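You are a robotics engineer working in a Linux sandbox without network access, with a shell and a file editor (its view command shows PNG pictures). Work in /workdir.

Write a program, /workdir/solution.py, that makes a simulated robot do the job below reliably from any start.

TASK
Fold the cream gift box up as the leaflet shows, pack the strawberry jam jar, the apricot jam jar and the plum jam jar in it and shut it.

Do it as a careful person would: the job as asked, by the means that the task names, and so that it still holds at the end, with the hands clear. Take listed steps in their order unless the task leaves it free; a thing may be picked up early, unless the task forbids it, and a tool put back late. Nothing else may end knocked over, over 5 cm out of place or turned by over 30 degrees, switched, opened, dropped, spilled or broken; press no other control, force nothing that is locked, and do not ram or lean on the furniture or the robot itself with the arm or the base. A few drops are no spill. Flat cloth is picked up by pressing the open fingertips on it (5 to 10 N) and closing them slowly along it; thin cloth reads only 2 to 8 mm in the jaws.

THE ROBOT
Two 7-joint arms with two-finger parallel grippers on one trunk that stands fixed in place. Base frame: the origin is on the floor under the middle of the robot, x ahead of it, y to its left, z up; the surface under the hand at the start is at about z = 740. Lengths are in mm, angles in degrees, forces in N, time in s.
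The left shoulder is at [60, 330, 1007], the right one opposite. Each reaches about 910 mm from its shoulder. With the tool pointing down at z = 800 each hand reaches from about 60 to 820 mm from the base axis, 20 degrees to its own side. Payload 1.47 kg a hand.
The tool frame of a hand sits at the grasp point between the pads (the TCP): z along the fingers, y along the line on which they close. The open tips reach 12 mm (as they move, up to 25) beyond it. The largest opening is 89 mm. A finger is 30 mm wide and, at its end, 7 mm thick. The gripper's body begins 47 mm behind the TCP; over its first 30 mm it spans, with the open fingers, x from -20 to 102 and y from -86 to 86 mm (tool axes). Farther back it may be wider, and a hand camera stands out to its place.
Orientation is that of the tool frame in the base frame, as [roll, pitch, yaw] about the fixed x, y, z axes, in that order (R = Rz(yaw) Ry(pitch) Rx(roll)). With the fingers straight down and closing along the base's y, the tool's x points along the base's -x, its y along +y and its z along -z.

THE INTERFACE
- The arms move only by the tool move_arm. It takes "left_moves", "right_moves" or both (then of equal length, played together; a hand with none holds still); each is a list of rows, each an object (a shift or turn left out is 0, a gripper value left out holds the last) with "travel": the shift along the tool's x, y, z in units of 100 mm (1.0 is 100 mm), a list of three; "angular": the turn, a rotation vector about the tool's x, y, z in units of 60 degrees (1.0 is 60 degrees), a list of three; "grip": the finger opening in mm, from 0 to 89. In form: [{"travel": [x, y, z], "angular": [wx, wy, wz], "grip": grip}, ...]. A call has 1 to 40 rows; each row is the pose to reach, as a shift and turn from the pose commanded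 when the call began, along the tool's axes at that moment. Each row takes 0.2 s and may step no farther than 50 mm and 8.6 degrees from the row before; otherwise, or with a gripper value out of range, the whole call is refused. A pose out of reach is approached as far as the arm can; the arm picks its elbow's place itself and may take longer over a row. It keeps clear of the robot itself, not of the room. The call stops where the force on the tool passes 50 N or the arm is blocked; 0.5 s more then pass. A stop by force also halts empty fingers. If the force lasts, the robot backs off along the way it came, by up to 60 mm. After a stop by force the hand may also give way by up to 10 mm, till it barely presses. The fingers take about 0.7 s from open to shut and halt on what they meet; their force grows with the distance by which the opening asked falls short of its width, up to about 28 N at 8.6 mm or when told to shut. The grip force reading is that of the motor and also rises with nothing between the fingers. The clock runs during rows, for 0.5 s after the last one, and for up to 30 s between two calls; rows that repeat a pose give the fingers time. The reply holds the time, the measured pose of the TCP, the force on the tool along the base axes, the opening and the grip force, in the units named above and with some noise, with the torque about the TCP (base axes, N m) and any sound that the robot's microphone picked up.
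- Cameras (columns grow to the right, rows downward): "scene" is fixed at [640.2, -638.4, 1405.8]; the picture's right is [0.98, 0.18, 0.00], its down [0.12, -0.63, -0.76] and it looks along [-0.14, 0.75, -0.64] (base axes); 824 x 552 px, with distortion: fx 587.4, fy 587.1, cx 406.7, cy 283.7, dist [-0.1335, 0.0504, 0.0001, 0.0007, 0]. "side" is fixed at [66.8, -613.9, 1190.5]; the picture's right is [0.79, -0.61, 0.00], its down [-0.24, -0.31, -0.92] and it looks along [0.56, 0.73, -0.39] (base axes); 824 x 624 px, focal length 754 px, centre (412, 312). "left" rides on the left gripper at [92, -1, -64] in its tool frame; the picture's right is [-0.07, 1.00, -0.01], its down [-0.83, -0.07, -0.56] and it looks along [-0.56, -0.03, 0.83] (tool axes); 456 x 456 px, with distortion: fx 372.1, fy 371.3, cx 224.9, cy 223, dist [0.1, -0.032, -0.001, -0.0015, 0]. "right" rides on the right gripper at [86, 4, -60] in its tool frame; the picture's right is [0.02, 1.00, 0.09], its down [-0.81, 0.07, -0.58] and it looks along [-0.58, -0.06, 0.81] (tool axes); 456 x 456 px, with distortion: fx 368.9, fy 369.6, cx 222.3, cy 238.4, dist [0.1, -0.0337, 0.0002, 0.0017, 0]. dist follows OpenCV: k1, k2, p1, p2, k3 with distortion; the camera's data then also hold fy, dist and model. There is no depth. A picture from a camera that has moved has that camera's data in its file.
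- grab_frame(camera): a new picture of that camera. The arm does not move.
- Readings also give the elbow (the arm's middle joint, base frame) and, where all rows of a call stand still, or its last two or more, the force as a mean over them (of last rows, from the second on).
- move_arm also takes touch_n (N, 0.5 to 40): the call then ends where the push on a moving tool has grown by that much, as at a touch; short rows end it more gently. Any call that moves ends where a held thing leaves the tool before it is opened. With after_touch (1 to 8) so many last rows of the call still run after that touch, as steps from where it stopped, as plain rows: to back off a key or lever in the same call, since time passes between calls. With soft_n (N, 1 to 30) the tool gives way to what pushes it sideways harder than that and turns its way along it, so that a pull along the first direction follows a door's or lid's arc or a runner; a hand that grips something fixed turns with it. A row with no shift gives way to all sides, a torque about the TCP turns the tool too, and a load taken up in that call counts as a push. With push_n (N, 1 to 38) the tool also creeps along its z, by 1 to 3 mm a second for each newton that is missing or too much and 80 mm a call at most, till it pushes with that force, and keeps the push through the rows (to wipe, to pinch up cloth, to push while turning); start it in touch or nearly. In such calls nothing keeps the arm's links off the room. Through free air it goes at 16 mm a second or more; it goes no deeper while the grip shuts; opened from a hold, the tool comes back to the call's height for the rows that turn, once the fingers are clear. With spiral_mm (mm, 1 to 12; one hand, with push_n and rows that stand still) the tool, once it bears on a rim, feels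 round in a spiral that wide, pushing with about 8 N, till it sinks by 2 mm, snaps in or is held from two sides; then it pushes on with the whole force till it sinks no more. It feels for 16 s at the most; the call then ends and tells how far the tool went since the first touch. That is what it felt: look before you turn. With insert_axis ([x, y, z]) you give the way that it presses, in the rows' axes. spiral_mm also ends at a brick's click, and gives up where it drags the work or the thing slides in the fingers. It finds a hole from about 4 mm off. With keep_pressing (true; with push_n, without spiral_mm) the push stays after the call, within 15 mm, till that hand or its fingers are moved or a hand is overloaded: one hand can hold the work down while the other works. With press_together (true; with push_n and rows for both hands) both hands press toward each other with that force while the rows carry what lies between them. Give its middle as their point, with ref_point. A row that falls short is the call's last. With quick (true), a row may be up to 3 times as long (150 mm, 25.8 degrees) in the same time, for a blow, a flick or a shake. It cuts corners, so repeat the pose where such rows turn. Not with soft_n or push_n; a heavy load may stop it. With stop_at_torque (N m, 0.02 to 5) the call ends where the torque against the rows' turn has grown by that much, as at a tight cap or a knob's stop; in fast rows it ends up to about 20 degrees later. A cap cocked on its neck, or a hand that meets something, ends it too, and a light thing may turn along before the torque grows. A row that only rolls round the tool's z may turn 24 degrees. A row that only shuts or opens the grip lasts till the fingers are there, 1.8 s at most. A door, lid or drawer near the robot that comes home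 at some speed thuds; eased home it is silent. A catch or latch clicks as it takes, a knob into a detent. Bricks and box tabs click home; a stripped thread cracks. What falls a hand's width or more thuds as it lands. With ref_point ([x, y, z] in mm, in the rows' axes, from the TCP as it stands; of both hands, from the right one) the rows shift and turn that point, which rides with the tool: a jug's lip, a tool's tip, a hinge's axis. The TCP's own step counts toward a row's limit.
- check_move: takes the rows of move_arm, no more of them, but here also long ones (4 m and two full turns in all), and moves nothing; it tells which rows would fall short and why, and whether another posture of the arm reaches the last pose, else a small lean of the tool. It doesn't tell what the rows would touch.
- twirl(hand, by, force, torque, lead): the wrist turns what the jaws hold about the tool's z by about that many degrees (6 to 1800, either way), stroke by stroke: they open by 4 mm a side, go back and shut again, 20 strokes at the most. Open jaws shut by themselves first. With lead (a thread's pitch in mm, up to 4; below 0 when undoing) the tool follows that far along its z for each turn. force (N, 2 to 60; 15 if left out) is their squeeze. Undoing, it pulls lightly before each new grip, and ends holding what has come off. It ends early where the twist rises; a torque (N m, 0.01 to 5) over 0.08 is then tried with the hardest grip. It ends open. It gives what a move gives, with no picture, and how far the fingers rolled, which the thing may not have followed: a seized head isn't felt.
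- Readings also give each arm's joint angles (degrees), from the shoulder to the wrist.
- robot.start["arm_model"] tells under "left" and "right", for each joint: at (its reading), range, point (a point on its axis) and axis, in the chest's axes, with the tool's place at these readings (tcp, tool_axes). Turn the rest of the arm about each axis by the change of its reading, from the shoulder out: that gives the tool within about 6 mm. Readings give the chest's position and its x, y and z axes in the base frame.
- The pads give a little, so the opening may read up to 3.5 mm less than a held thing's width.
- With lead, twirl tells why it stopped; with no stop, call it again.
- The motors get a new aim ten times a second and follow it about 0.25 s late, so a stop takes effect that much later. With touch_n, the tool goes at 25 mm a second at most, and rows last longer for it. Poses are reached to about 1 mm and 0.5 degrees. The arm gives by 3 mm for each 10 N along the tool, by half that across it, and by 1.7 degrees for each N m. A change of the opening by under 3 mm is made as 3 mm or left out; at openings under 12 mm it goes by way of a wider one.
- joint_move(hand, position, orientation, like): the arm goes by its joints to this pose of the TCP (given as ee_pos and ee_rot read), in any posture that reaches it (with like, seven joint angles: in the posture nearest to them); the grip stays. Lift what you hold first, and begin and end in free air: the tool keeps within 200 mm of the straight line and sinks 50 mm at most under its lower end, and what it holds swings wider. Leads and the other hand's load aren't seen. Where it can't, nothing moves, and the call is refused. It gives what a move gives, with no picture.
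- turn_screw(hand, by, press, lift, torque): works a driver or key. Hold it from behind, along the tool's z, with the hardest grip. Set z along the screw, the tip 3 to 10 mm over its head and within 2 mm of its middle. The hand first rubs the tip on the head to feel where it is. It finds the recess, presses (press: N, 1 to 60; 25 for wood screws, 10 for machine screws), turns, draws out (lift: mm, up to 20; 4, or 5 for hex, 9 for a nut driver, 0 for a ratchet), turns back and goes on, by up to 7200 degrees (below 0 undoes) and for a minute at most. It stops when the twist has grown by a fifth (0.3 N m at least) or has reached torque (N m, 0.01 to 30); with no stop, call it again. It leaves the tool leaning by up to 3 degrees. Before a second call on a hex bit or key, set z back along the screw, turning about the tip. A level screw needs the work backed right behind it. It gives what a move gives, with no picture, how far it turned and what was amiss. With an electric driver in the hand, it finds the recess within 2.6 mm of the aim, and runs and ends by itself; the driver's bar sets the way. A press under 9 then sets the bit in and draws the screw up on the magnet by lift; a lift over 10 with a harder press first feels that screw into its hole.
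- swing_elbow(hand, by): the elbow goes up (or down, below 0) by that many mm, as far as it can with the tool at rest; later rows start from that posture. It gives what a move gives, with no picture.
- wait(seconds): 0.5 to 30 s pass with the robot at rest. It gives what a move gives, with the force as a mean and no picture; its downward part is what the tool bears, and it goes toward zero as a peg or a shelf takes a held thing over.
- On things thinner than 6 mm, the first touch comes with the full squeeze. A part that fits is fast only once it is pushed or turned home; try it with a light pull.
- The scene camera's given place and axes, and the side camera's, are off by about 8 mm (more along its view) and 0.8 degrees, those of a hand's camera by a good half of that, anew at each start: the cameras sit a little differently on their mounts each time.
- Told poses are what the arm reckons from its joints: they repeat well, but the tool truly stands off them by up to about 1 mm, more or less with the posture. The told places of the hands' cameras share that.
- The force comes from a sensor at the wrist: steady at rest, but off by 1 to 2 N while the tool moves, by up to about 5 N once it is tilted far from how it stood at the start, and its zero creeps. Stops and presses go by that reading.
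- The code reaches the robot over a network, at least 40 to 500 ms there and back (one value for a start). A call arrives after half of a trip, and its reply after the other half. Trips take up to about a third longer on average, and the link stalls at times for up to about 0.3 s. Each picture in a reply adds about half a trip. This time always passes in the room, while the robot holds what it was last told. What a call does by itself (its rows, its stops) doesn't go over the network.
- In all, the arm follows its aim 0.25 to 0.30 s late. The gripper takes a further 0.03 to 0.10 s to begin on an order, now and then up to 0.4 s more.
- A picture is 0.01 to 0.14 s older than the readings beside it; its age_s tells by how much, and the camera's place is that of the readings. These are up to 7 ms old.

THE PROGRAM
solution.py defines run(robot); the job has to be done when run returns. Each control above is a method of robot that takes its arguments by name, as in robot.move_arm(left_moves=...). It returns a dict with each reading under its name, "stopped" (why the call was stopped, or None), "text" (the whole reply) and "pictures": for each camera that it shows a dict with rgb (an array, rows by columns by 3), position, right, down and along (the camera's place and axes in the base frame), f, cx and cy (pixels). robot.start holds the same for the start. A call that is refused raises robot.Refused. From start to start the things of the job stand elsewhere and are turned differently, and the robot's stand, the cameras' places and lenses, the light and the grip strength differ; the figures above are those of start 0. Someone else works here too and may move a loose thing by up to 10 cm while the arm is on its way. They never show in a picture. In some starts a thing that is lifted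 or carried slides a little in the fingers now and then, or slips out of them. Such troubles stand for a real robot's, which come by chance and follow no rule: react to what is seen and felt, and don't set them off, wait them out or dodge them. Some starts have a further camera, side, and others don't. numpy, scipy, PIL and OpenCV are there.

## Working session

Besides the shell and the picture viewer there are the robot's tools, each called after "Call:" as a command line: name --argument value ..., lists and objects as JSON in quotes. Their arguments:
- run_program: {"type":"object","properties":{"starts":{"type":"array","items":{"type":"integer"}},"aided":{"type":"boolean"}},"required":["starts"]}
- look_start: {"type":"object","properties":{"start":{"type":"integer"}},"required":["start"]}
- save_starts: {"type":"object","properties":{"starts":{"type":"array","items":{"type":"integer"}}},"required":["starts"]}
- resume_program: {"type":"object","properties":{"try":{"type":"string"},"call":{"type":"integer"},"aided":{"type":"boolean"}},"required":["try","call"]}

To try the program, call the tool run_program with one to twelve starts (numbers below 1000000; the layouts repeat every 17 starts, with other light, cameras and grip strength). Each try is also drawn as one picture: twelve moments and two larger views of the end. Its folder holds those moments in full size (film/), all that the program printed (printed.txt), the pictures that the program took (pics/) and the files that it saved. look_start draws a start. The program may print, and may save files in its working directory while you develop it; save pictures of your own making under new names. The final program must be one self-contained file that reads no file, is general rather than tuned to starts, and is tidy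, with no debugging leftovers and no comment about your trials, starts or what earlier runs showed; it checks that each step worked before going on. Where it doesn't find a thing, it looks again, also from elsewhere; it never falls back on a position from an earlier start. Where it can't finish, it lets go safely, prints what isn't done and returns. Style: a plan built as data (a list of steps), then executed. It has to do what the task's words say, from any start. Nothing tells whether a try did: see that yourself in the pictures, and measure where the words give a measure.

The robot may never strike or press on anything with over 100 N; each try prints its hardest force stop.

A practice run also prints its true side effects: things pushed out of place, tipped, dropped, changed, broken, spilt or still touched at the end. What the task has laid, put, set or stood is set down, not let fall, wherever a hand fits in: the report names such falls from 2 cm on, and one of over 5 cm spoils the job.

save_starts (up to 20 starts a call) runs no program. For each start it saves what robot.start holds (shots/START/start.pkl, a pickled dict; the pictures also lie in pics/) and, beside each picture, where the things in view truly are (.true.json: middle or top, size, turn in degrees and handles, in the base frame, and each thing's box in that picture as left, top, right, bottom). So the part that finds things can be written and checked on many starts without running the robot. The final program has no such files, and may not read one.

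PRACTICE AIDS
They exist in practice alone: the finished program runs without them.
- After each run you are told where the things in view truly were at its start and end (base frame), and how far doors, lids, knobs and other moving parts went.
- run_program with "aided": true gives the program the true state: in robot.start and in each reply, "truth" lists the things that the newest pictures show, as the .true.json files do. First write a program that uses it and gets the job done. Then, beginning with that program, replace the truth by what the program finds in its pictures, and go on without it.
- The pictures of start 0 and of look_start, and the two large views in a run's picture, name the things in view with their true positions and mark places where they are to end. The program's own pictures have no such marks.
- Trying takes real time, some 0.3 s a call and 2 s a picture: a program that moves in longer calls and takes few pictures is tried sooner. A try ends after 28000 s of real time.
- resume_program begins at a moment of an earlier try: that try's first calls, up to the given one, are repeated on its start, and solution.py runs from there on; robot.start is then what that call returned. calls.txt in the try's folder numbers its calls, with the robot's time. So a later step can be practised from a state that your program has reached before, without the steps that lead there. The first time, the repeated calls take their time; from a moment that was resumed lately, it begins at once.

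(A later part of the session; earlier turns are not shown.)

View /workdir/runs/099_start47067/film.png

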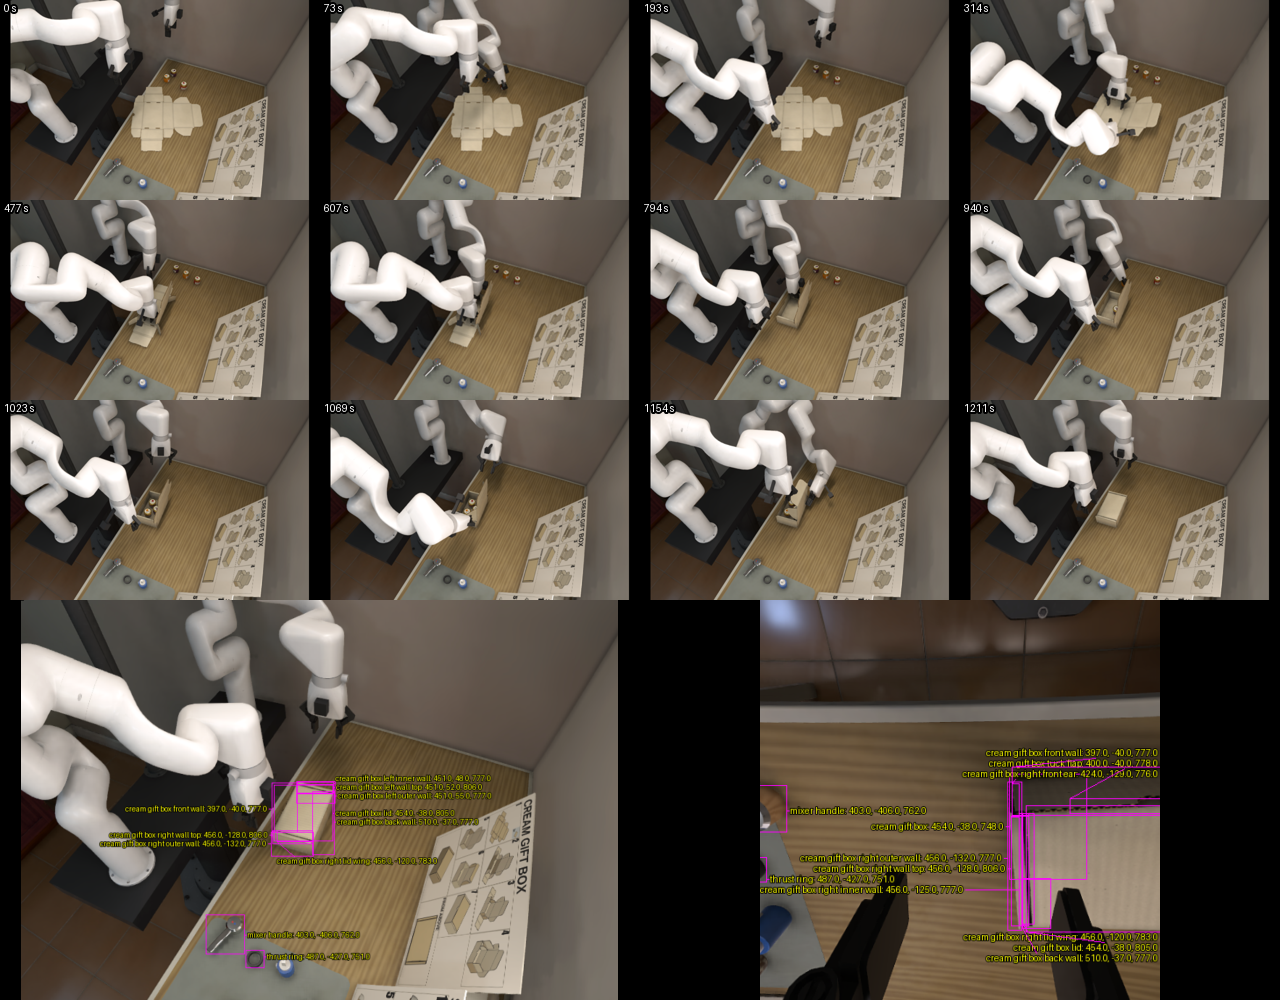

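View /workdir/runs/099_start50113/film.png

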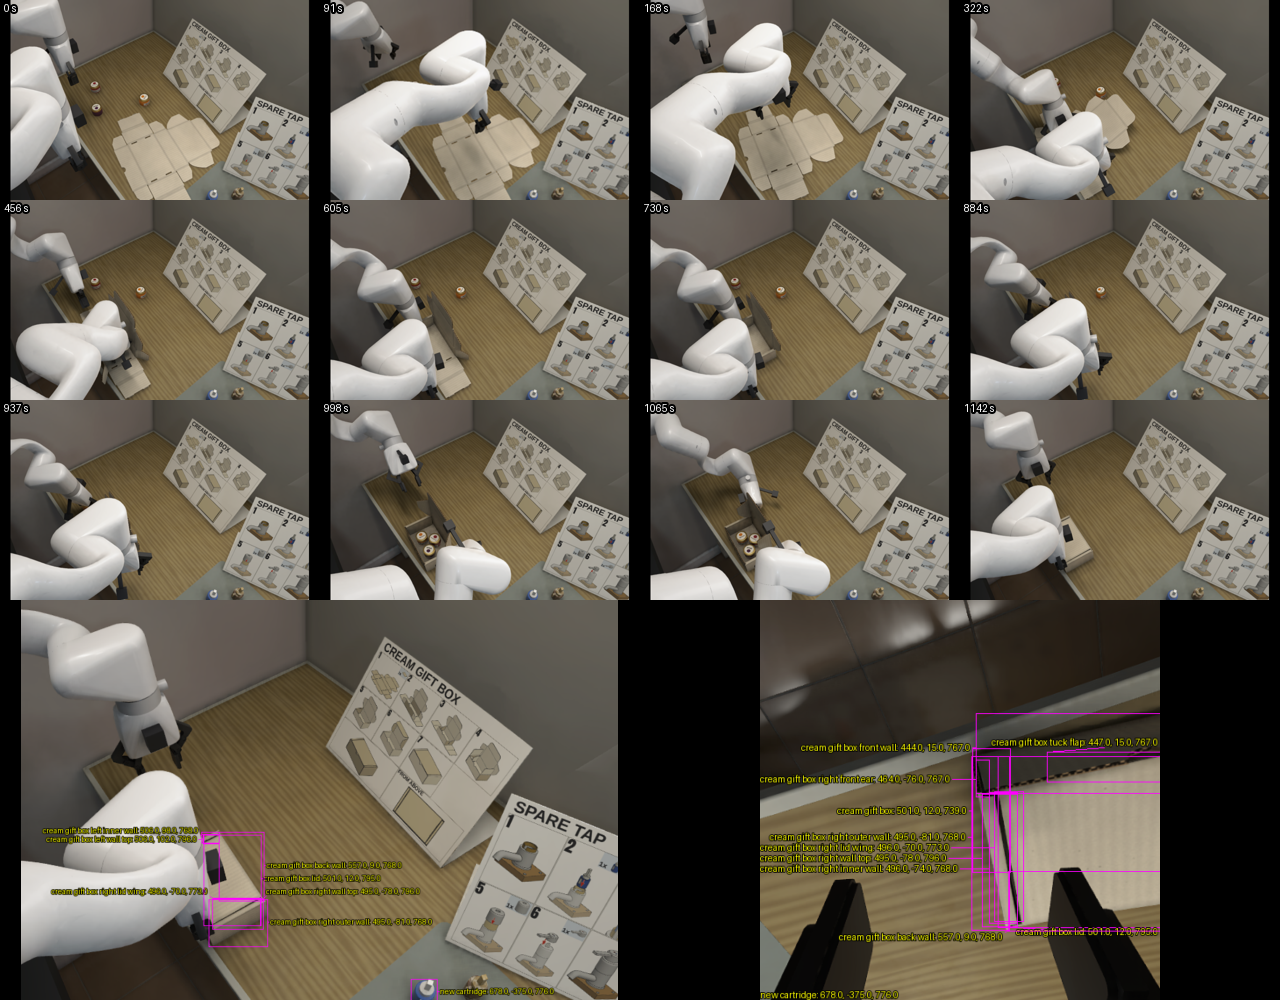

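```bash
cd /workdir && for d in runs/099_*; do echo $d $(ls $d/film | tr '\n' ' '); done
```

```text
runs/099_start41010 00_0s.png 01_73s.png 02_141s.png 03_248s.png 04_409s.png 05_500s.png 06_629s.png 07_766s.png 08_873s.png 09_937s.png 10_997s.png 11_1051s.png
runs/099_start42020 00_0s.png 01_69s.png 02_166s.png 03_254s.png 04_377s.png 05_479s.png 06_607s.png 07_737s.png 08_811s.png 09_847s.png 10_927s.png 11_975s.png
runs/099_start43034 00_0s.png 01_97s.png 02_174s.png 03_300s.png 04_413s.png 05_553s.png 06_677s.png 07_802s.png 08_852s.png 09_911s.png 10_968s.png 11_1039s.png
runs/099_start44048 00_0s.png 01_93s.png 02_176s.png 03_316s.png 04_461s.png 05_592s.png 06_719s.png 07_818s.png 08_893s.png 09_953s.png 10_1017s.png 11_1092s.png
runs/099_start45052 00_0s.png 01_69s.png 02_166s.png 03_267s.png 04_409s.png 05_524s.png 06_680s.png 07_799s.png 08_867s.png 09_902s.png 10_984s.png 11_1037s.png
runs/099_start46063 00_0s.png 01_97s.png 02_180s.png 03_333s.png 04_478s.png 05_652s.png 06_783s.png 07_920s.png 08_1001s.png 09_1084s.png 10_1146s.png 11_1228s.png
runs/099_start47067 00_0s.png 01_73s.png 02_193s.png 03_314s.png 04_477s.png 05_607s.png 06_794s.png 07_940s.png 08_1023s.png 09_1069s.png 10_1154s.png 11_1211s.png
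runs/099_start48071 00_0s.png 01_89s.png 02_164s.png 03_285s.png 04_408s.png 05_539s.png 06_661s.png 07_786s.png 08_866s.png 09_927s.png 10_986s.png 11_1059s.png
runs/099_start49088 00_0s.png 01_97s.png 02_216s.png 03_328s.png 04_477s.png 05_663s.png 06_845s.png 07_967s.png 08_1067s.png 09_1104s.png 10_1216s.png 11_1304s.png
runs/099_start50113 00_0s.png 01_91s.png 02_168s.png 03_322s.png 04_456s.png 05_605s.png 06_730s.png 07_884s.png 08_937s.png 09_998s.png 10_1065s.png 11_1142s.png
```

```bash
cd /workdir && python3 - <<'E'
import cv2,glob,numpy as np
for name,ss in (('a',[41010,42020,43034,44048]),('b',[45052,46063,48071,49088])):
    rows=[]
    for s in ss:
        fs=sorted(glob.glob(f'runs/099_start{s}/film/*.png'))[9:]
        r=[]
        for f in fs:
            im=cv2.resize(cv2.imread(f),(600,402),interpolation=cv2.INTER_AREA)
            cv2.putText(im,f'{s} '+f.split('/')[-1][:-4],(3,16),0,.55,(0,255,255),1); r.append(im)
        rows.append(np.hstack(r))
    cv2.imwrite(f'dev/v/{name}.png',np.vstack(rows))
E
for d in runs/099_*; do echo $d: $(cat $d/printed.txt | tr '\n' '|'); done
```

```text
runs/099_start41010: The box is folded, packed and shut.|
runs/099_start42020: The box is folded, packed and shut.|
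runs/099_start43034: The box is folded, packed and shut.|
runs/099_start44048: The box is folded, packed and shut.|
runs/099_start45052: The box is folded, packed and shut.|
runs/099_start46063: The box is folded, packed and shut.|
runs/099_start47067: Could not set aside the jars that are in the way: the jar slipped out of the fingers.|The box is folded, packed and shut.|
runs/099_start48071: The box is folded, packed and shut.|
runs/099_start49088: The box is folded, packed and shut.|
runs/099_start50113: Could not pack the first jar: the jar slipped out of the fingers.|The box is folded, packed and shut.|
```

View /workdir/dev/v/a.png

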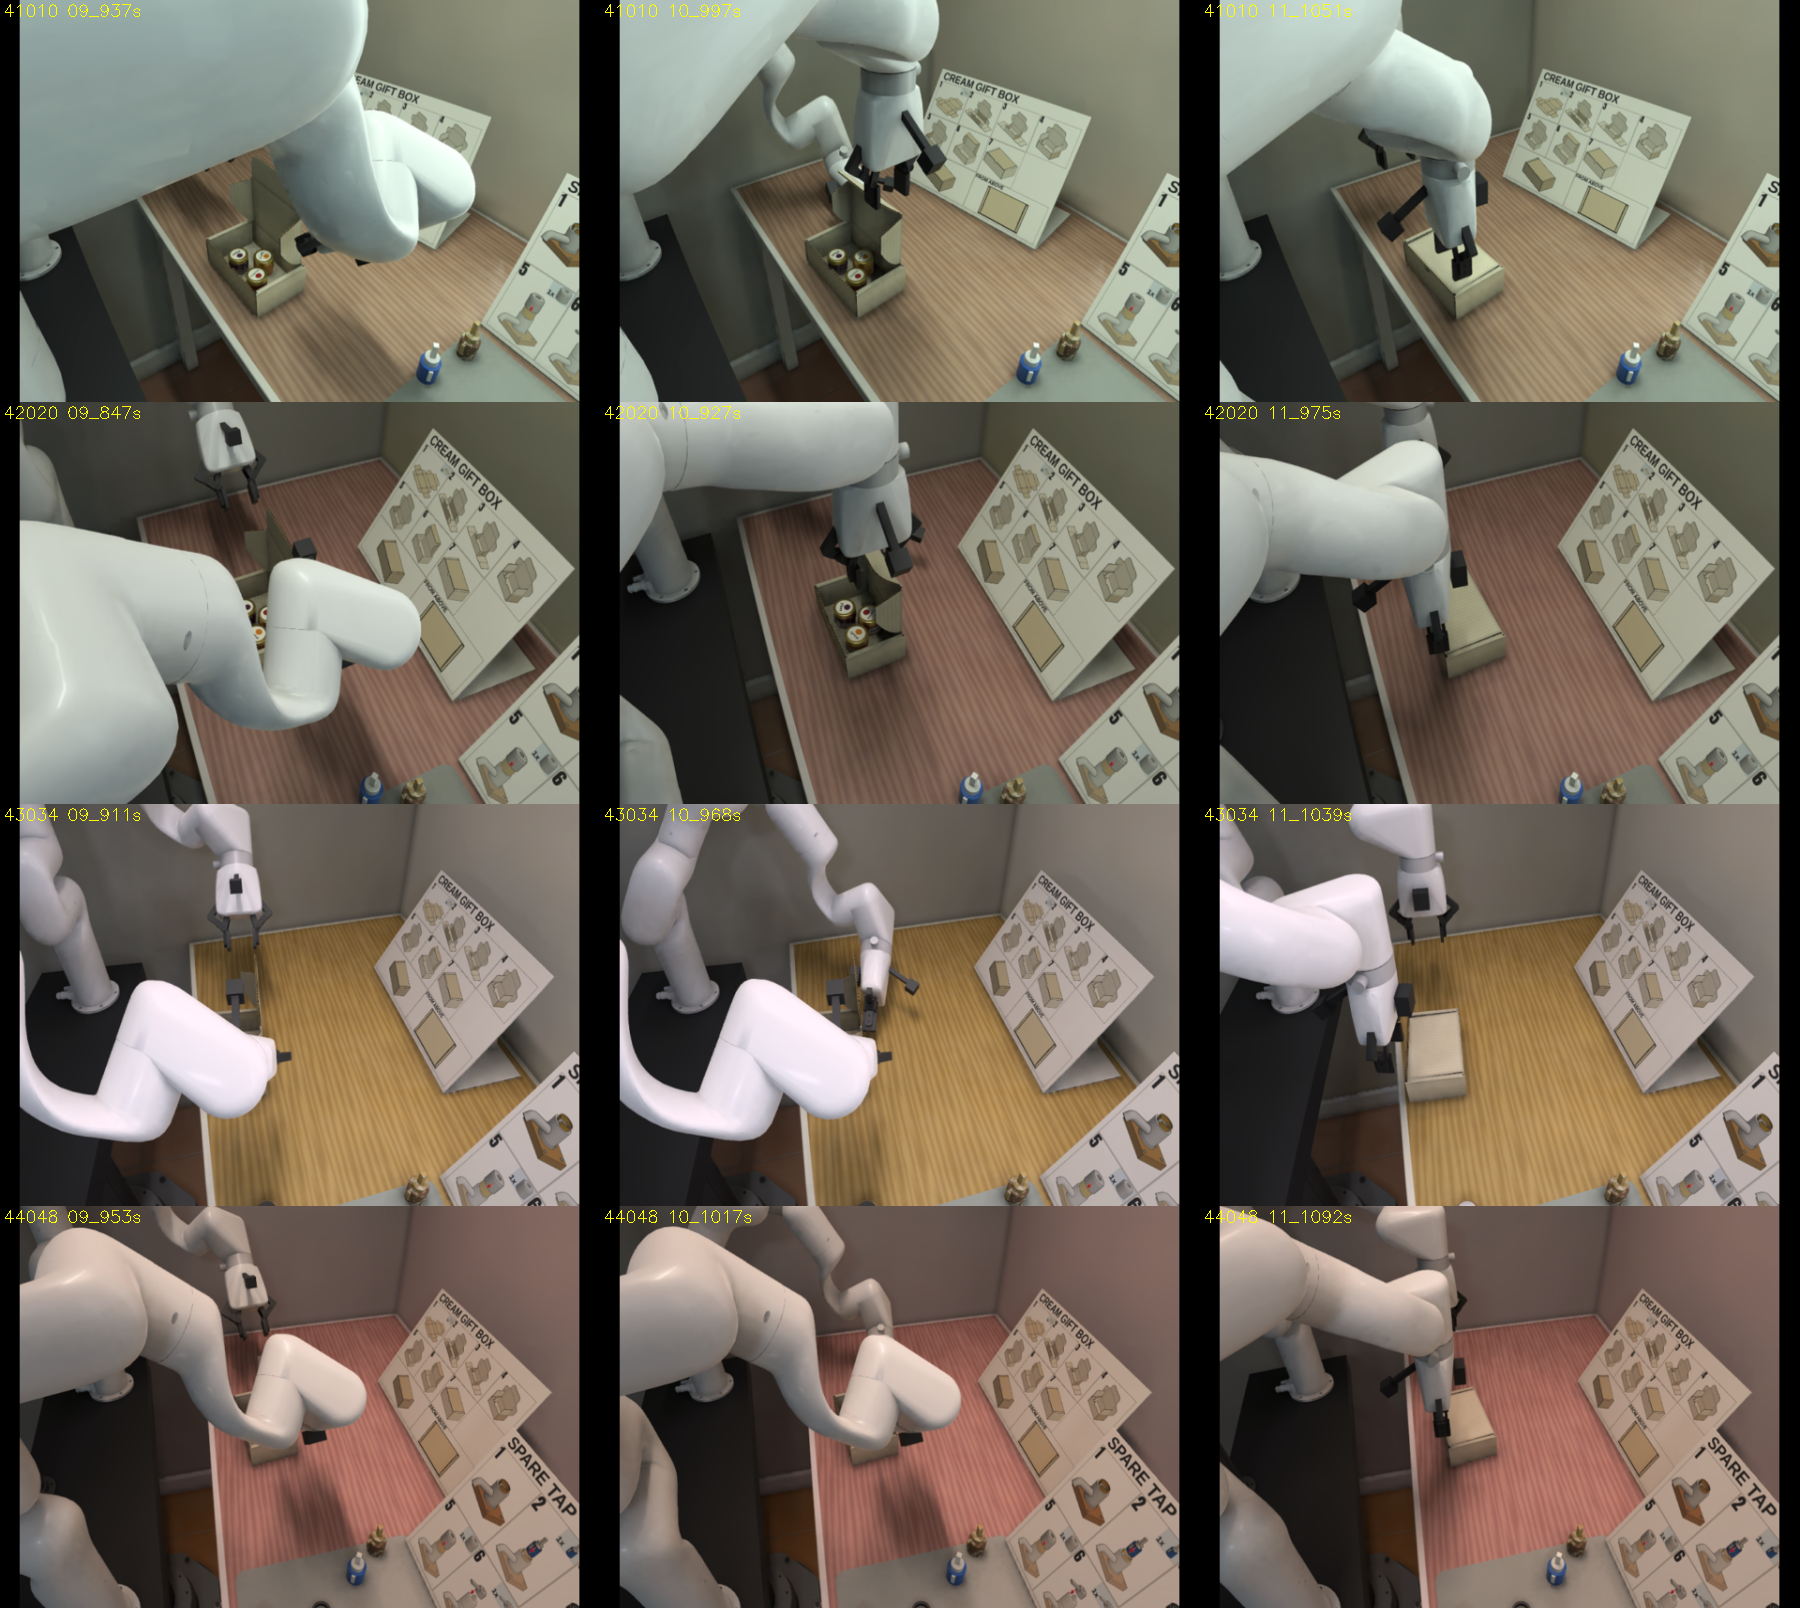

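View /workdir/dev/v/b.png

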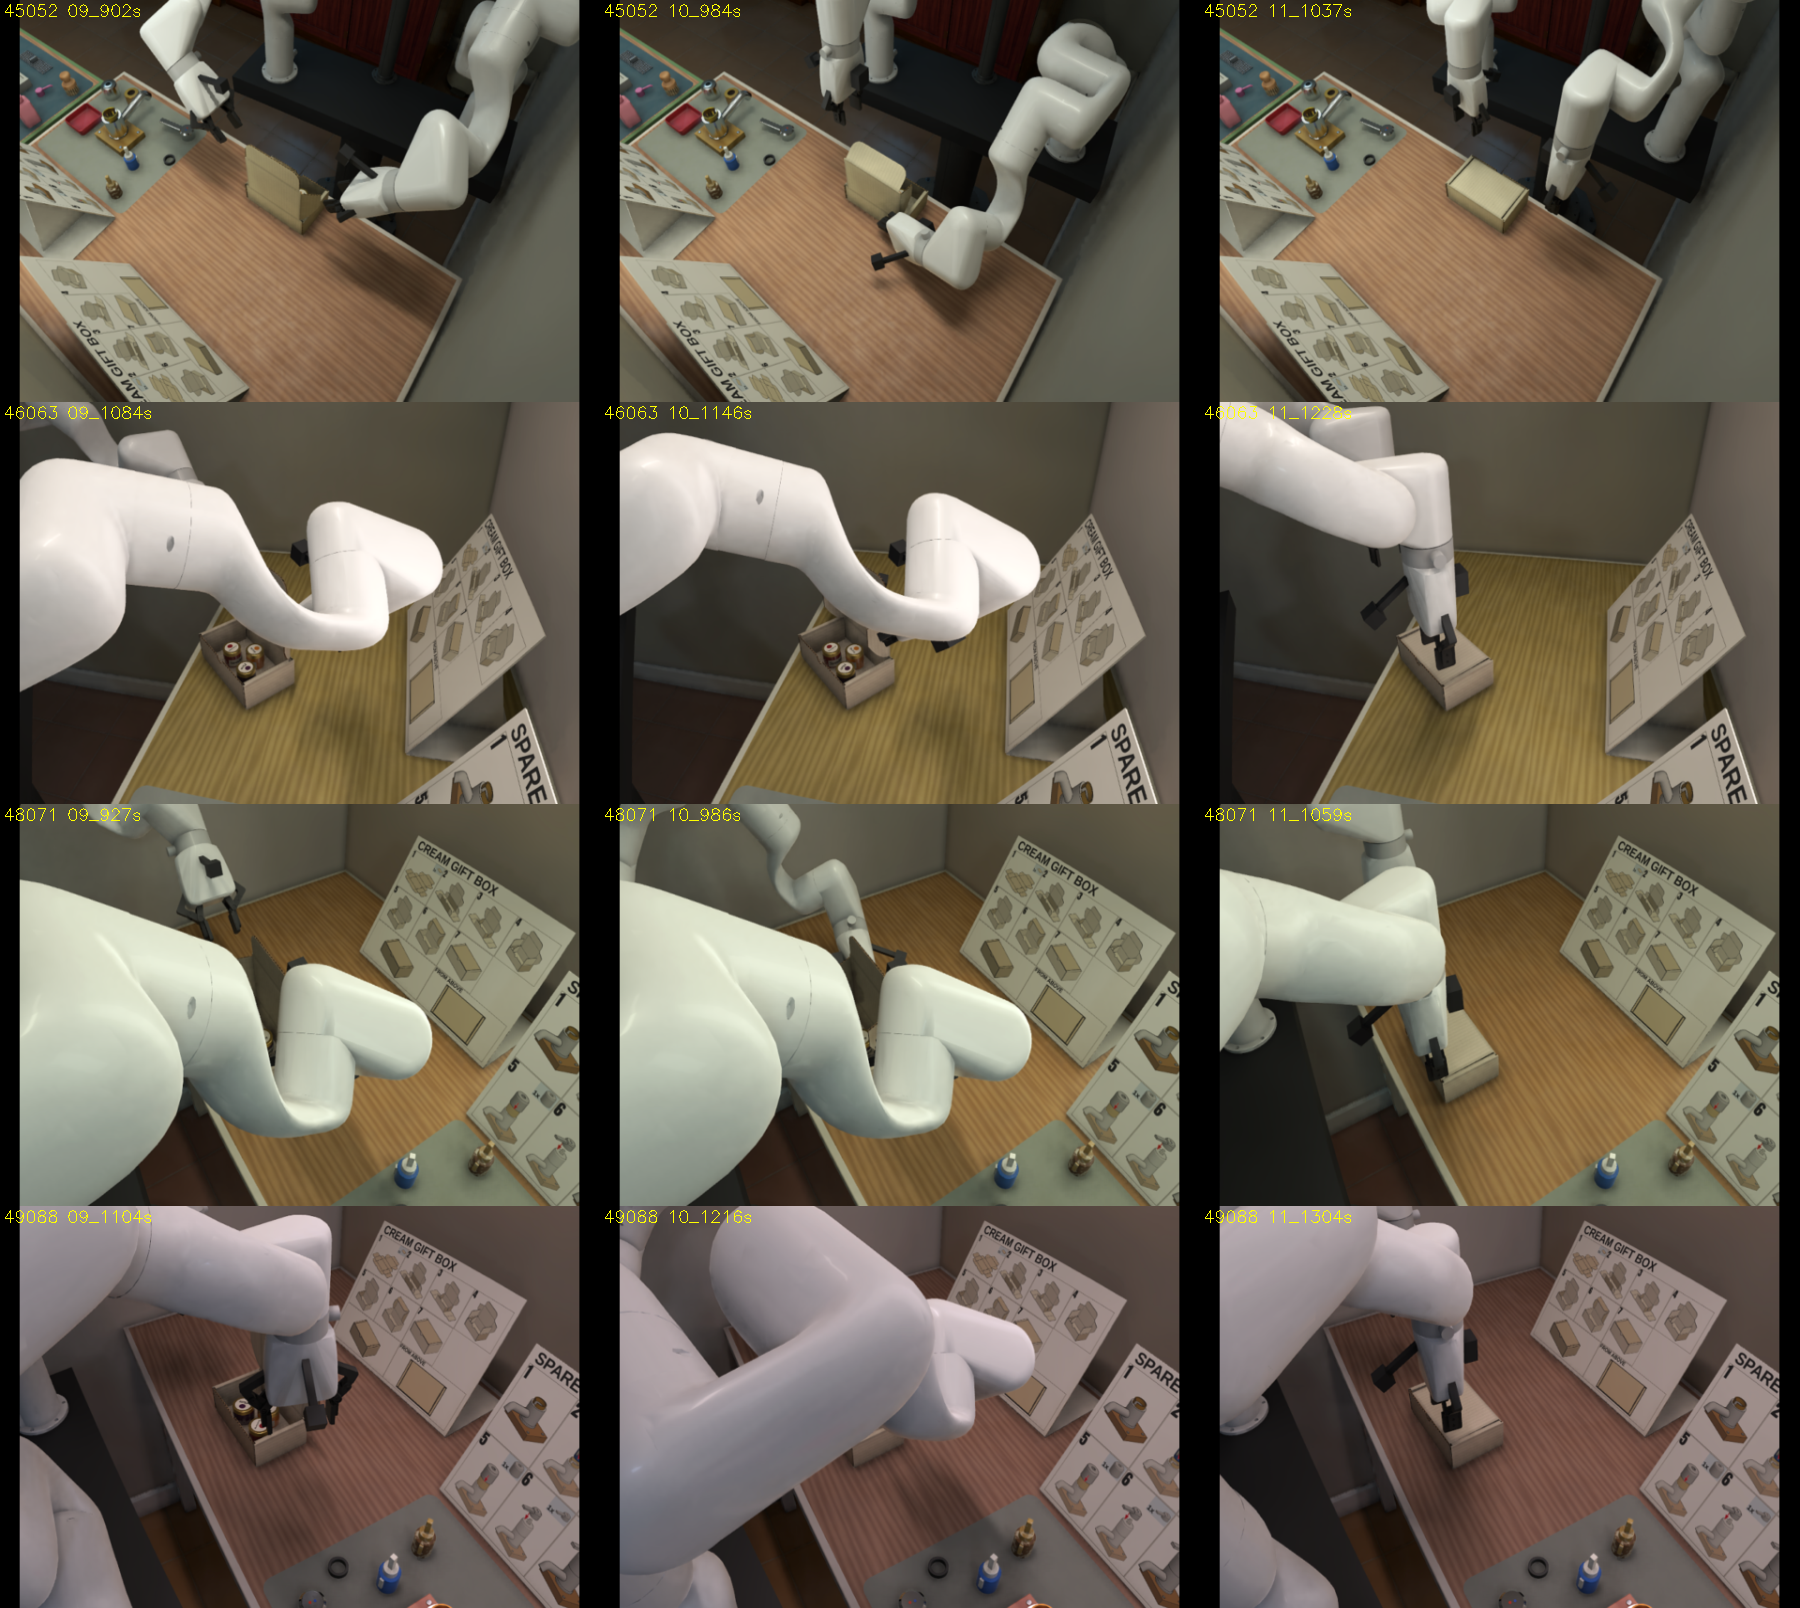

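```bash
cd /workdir && python3 - <<'E'
import cv2,glob,numpy as np
rows=[]
for s in [43034,44048,45052,48071,49088]:
    for cam in ('left','right'):
        fs=sorted(glob.glob(f'runs/099_start{s}/pics/*_{cam}.png'),key=lambda f:int(f.split('/')[-1].split('_')[0]))[-9:]
        r=[]
        for f in fs:
            im=cv2.resize(cv2.imread(f),(200,200),interpolation=cv2.INTER_AREA)
            cv2.putText(im,f'{s} '+f.split('/')[-1][:-4],(3,14),0,.45,(0,255,255),1); r.append(im)
        rows.append(np.hstack(r))
cv2.imwrite('dev/v/a.png',np.vstack(rows))
E
```

```text
(no output)
```

View /workdir/dev/v/a.png

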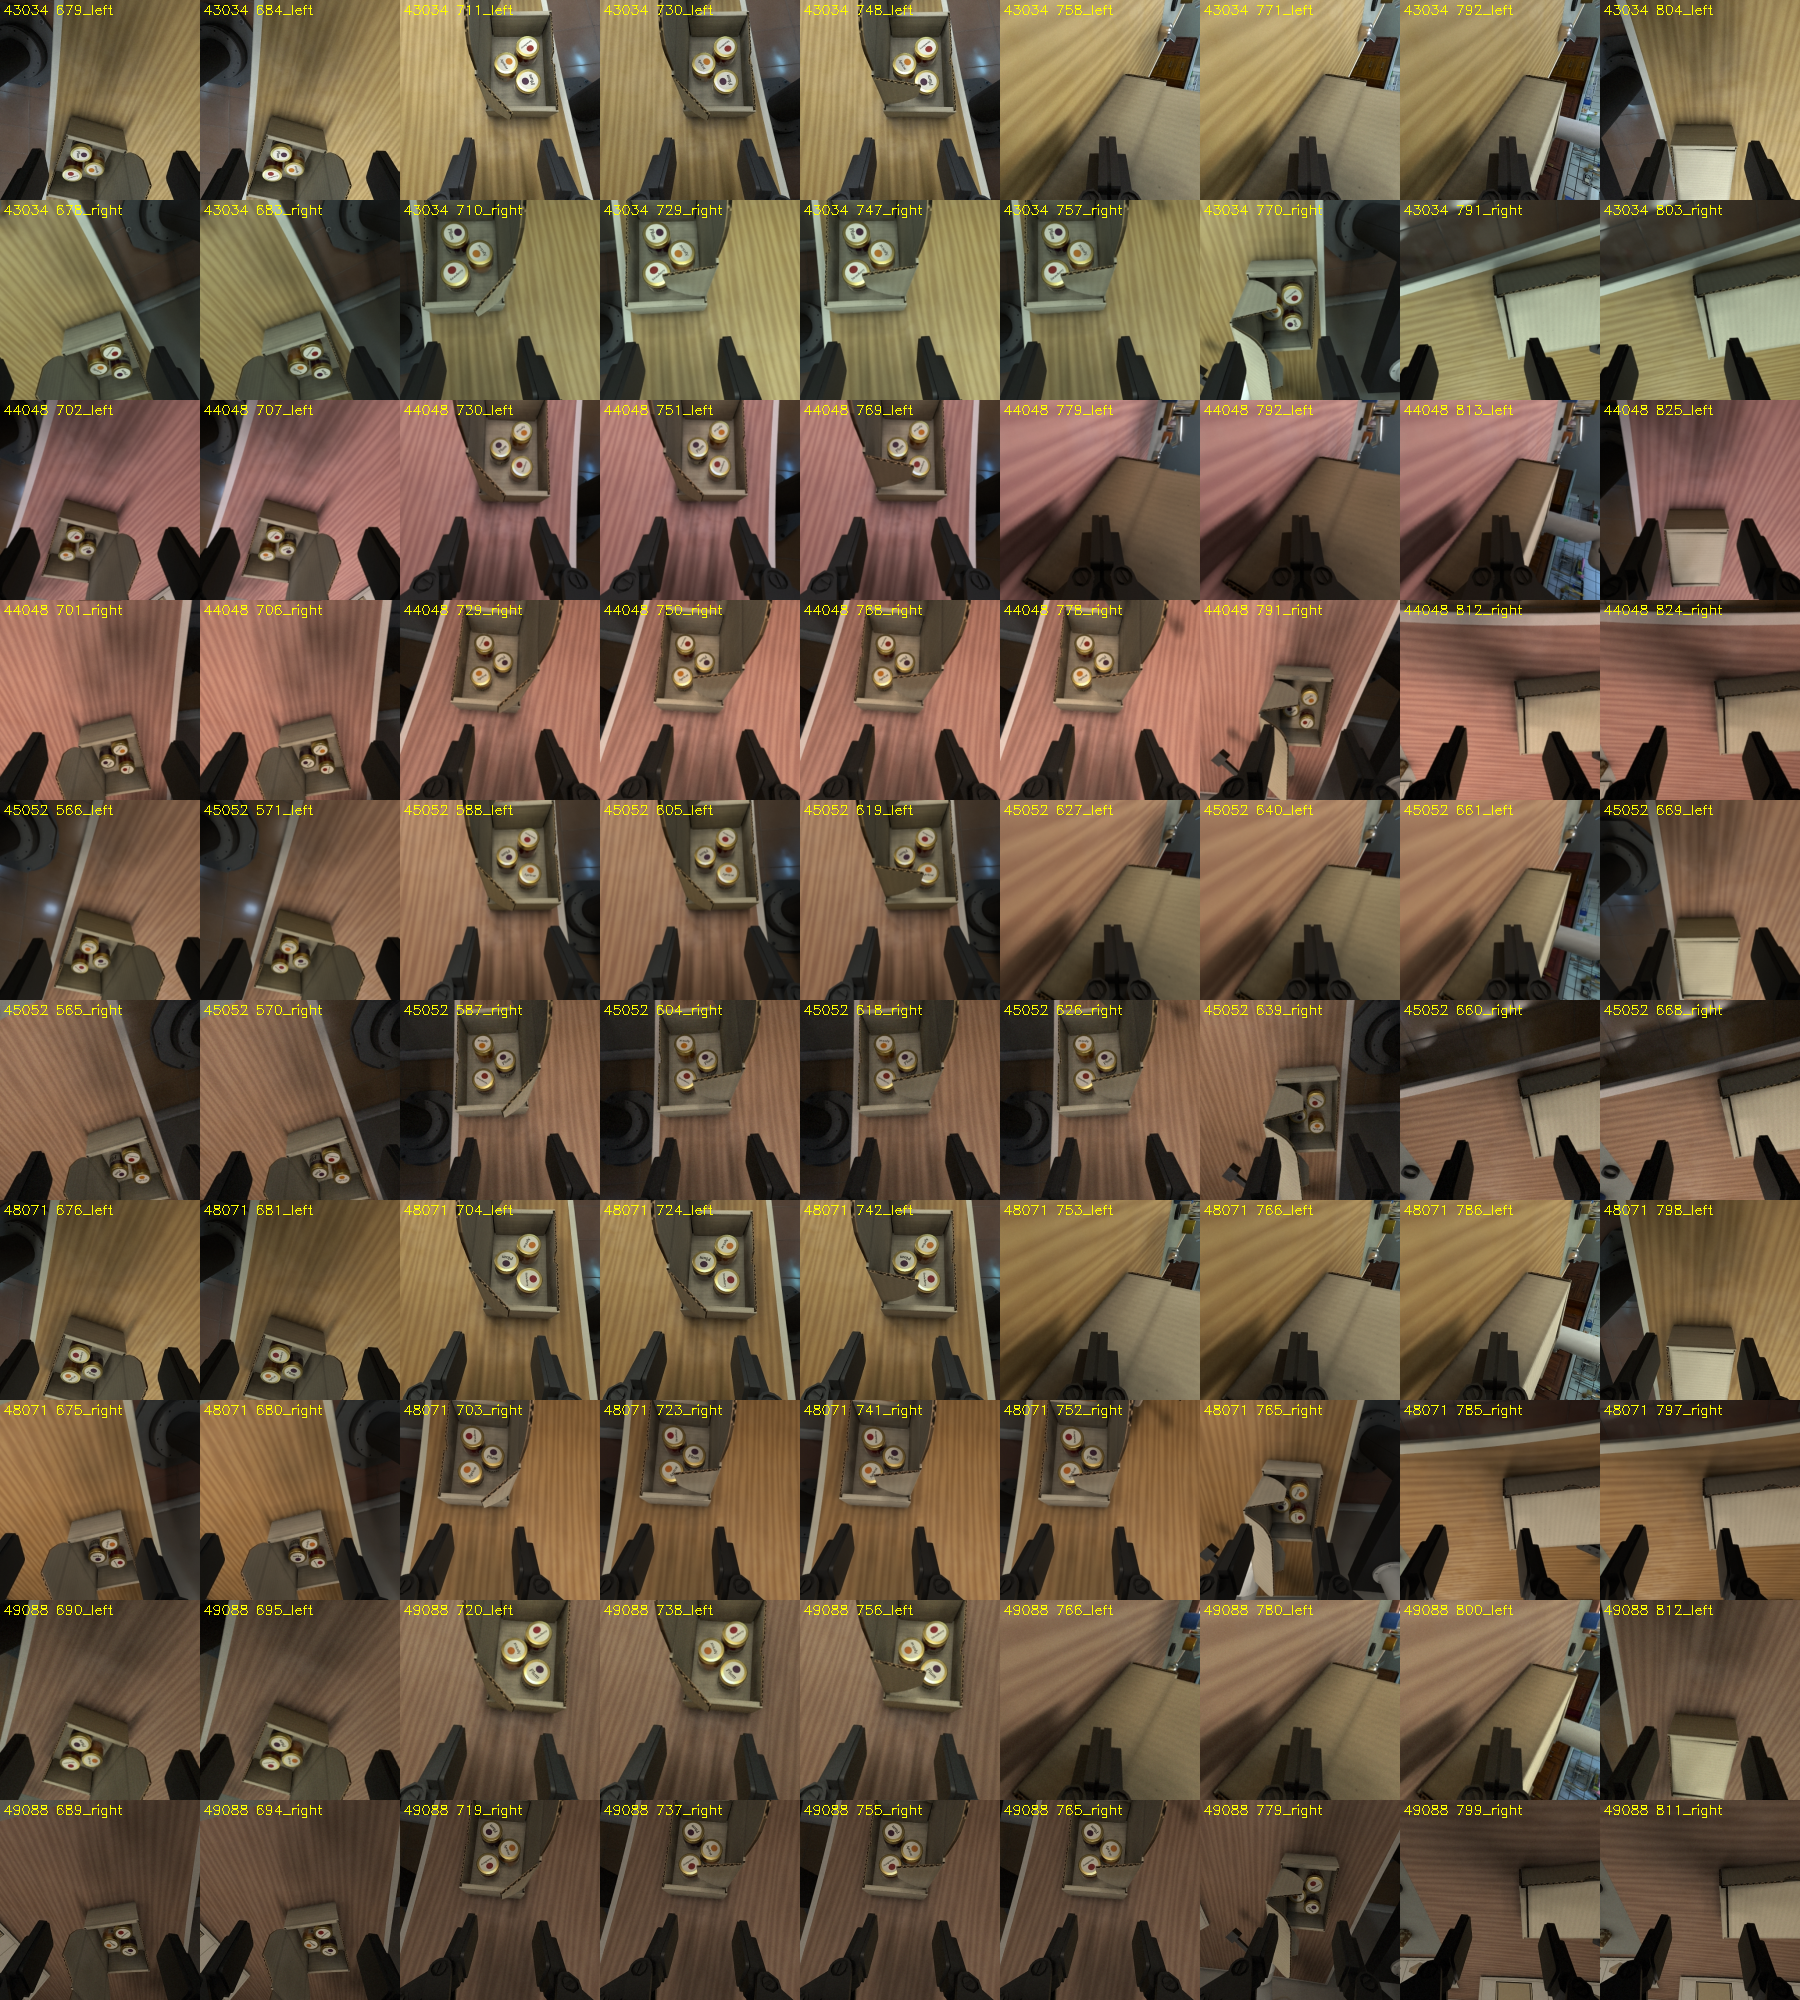

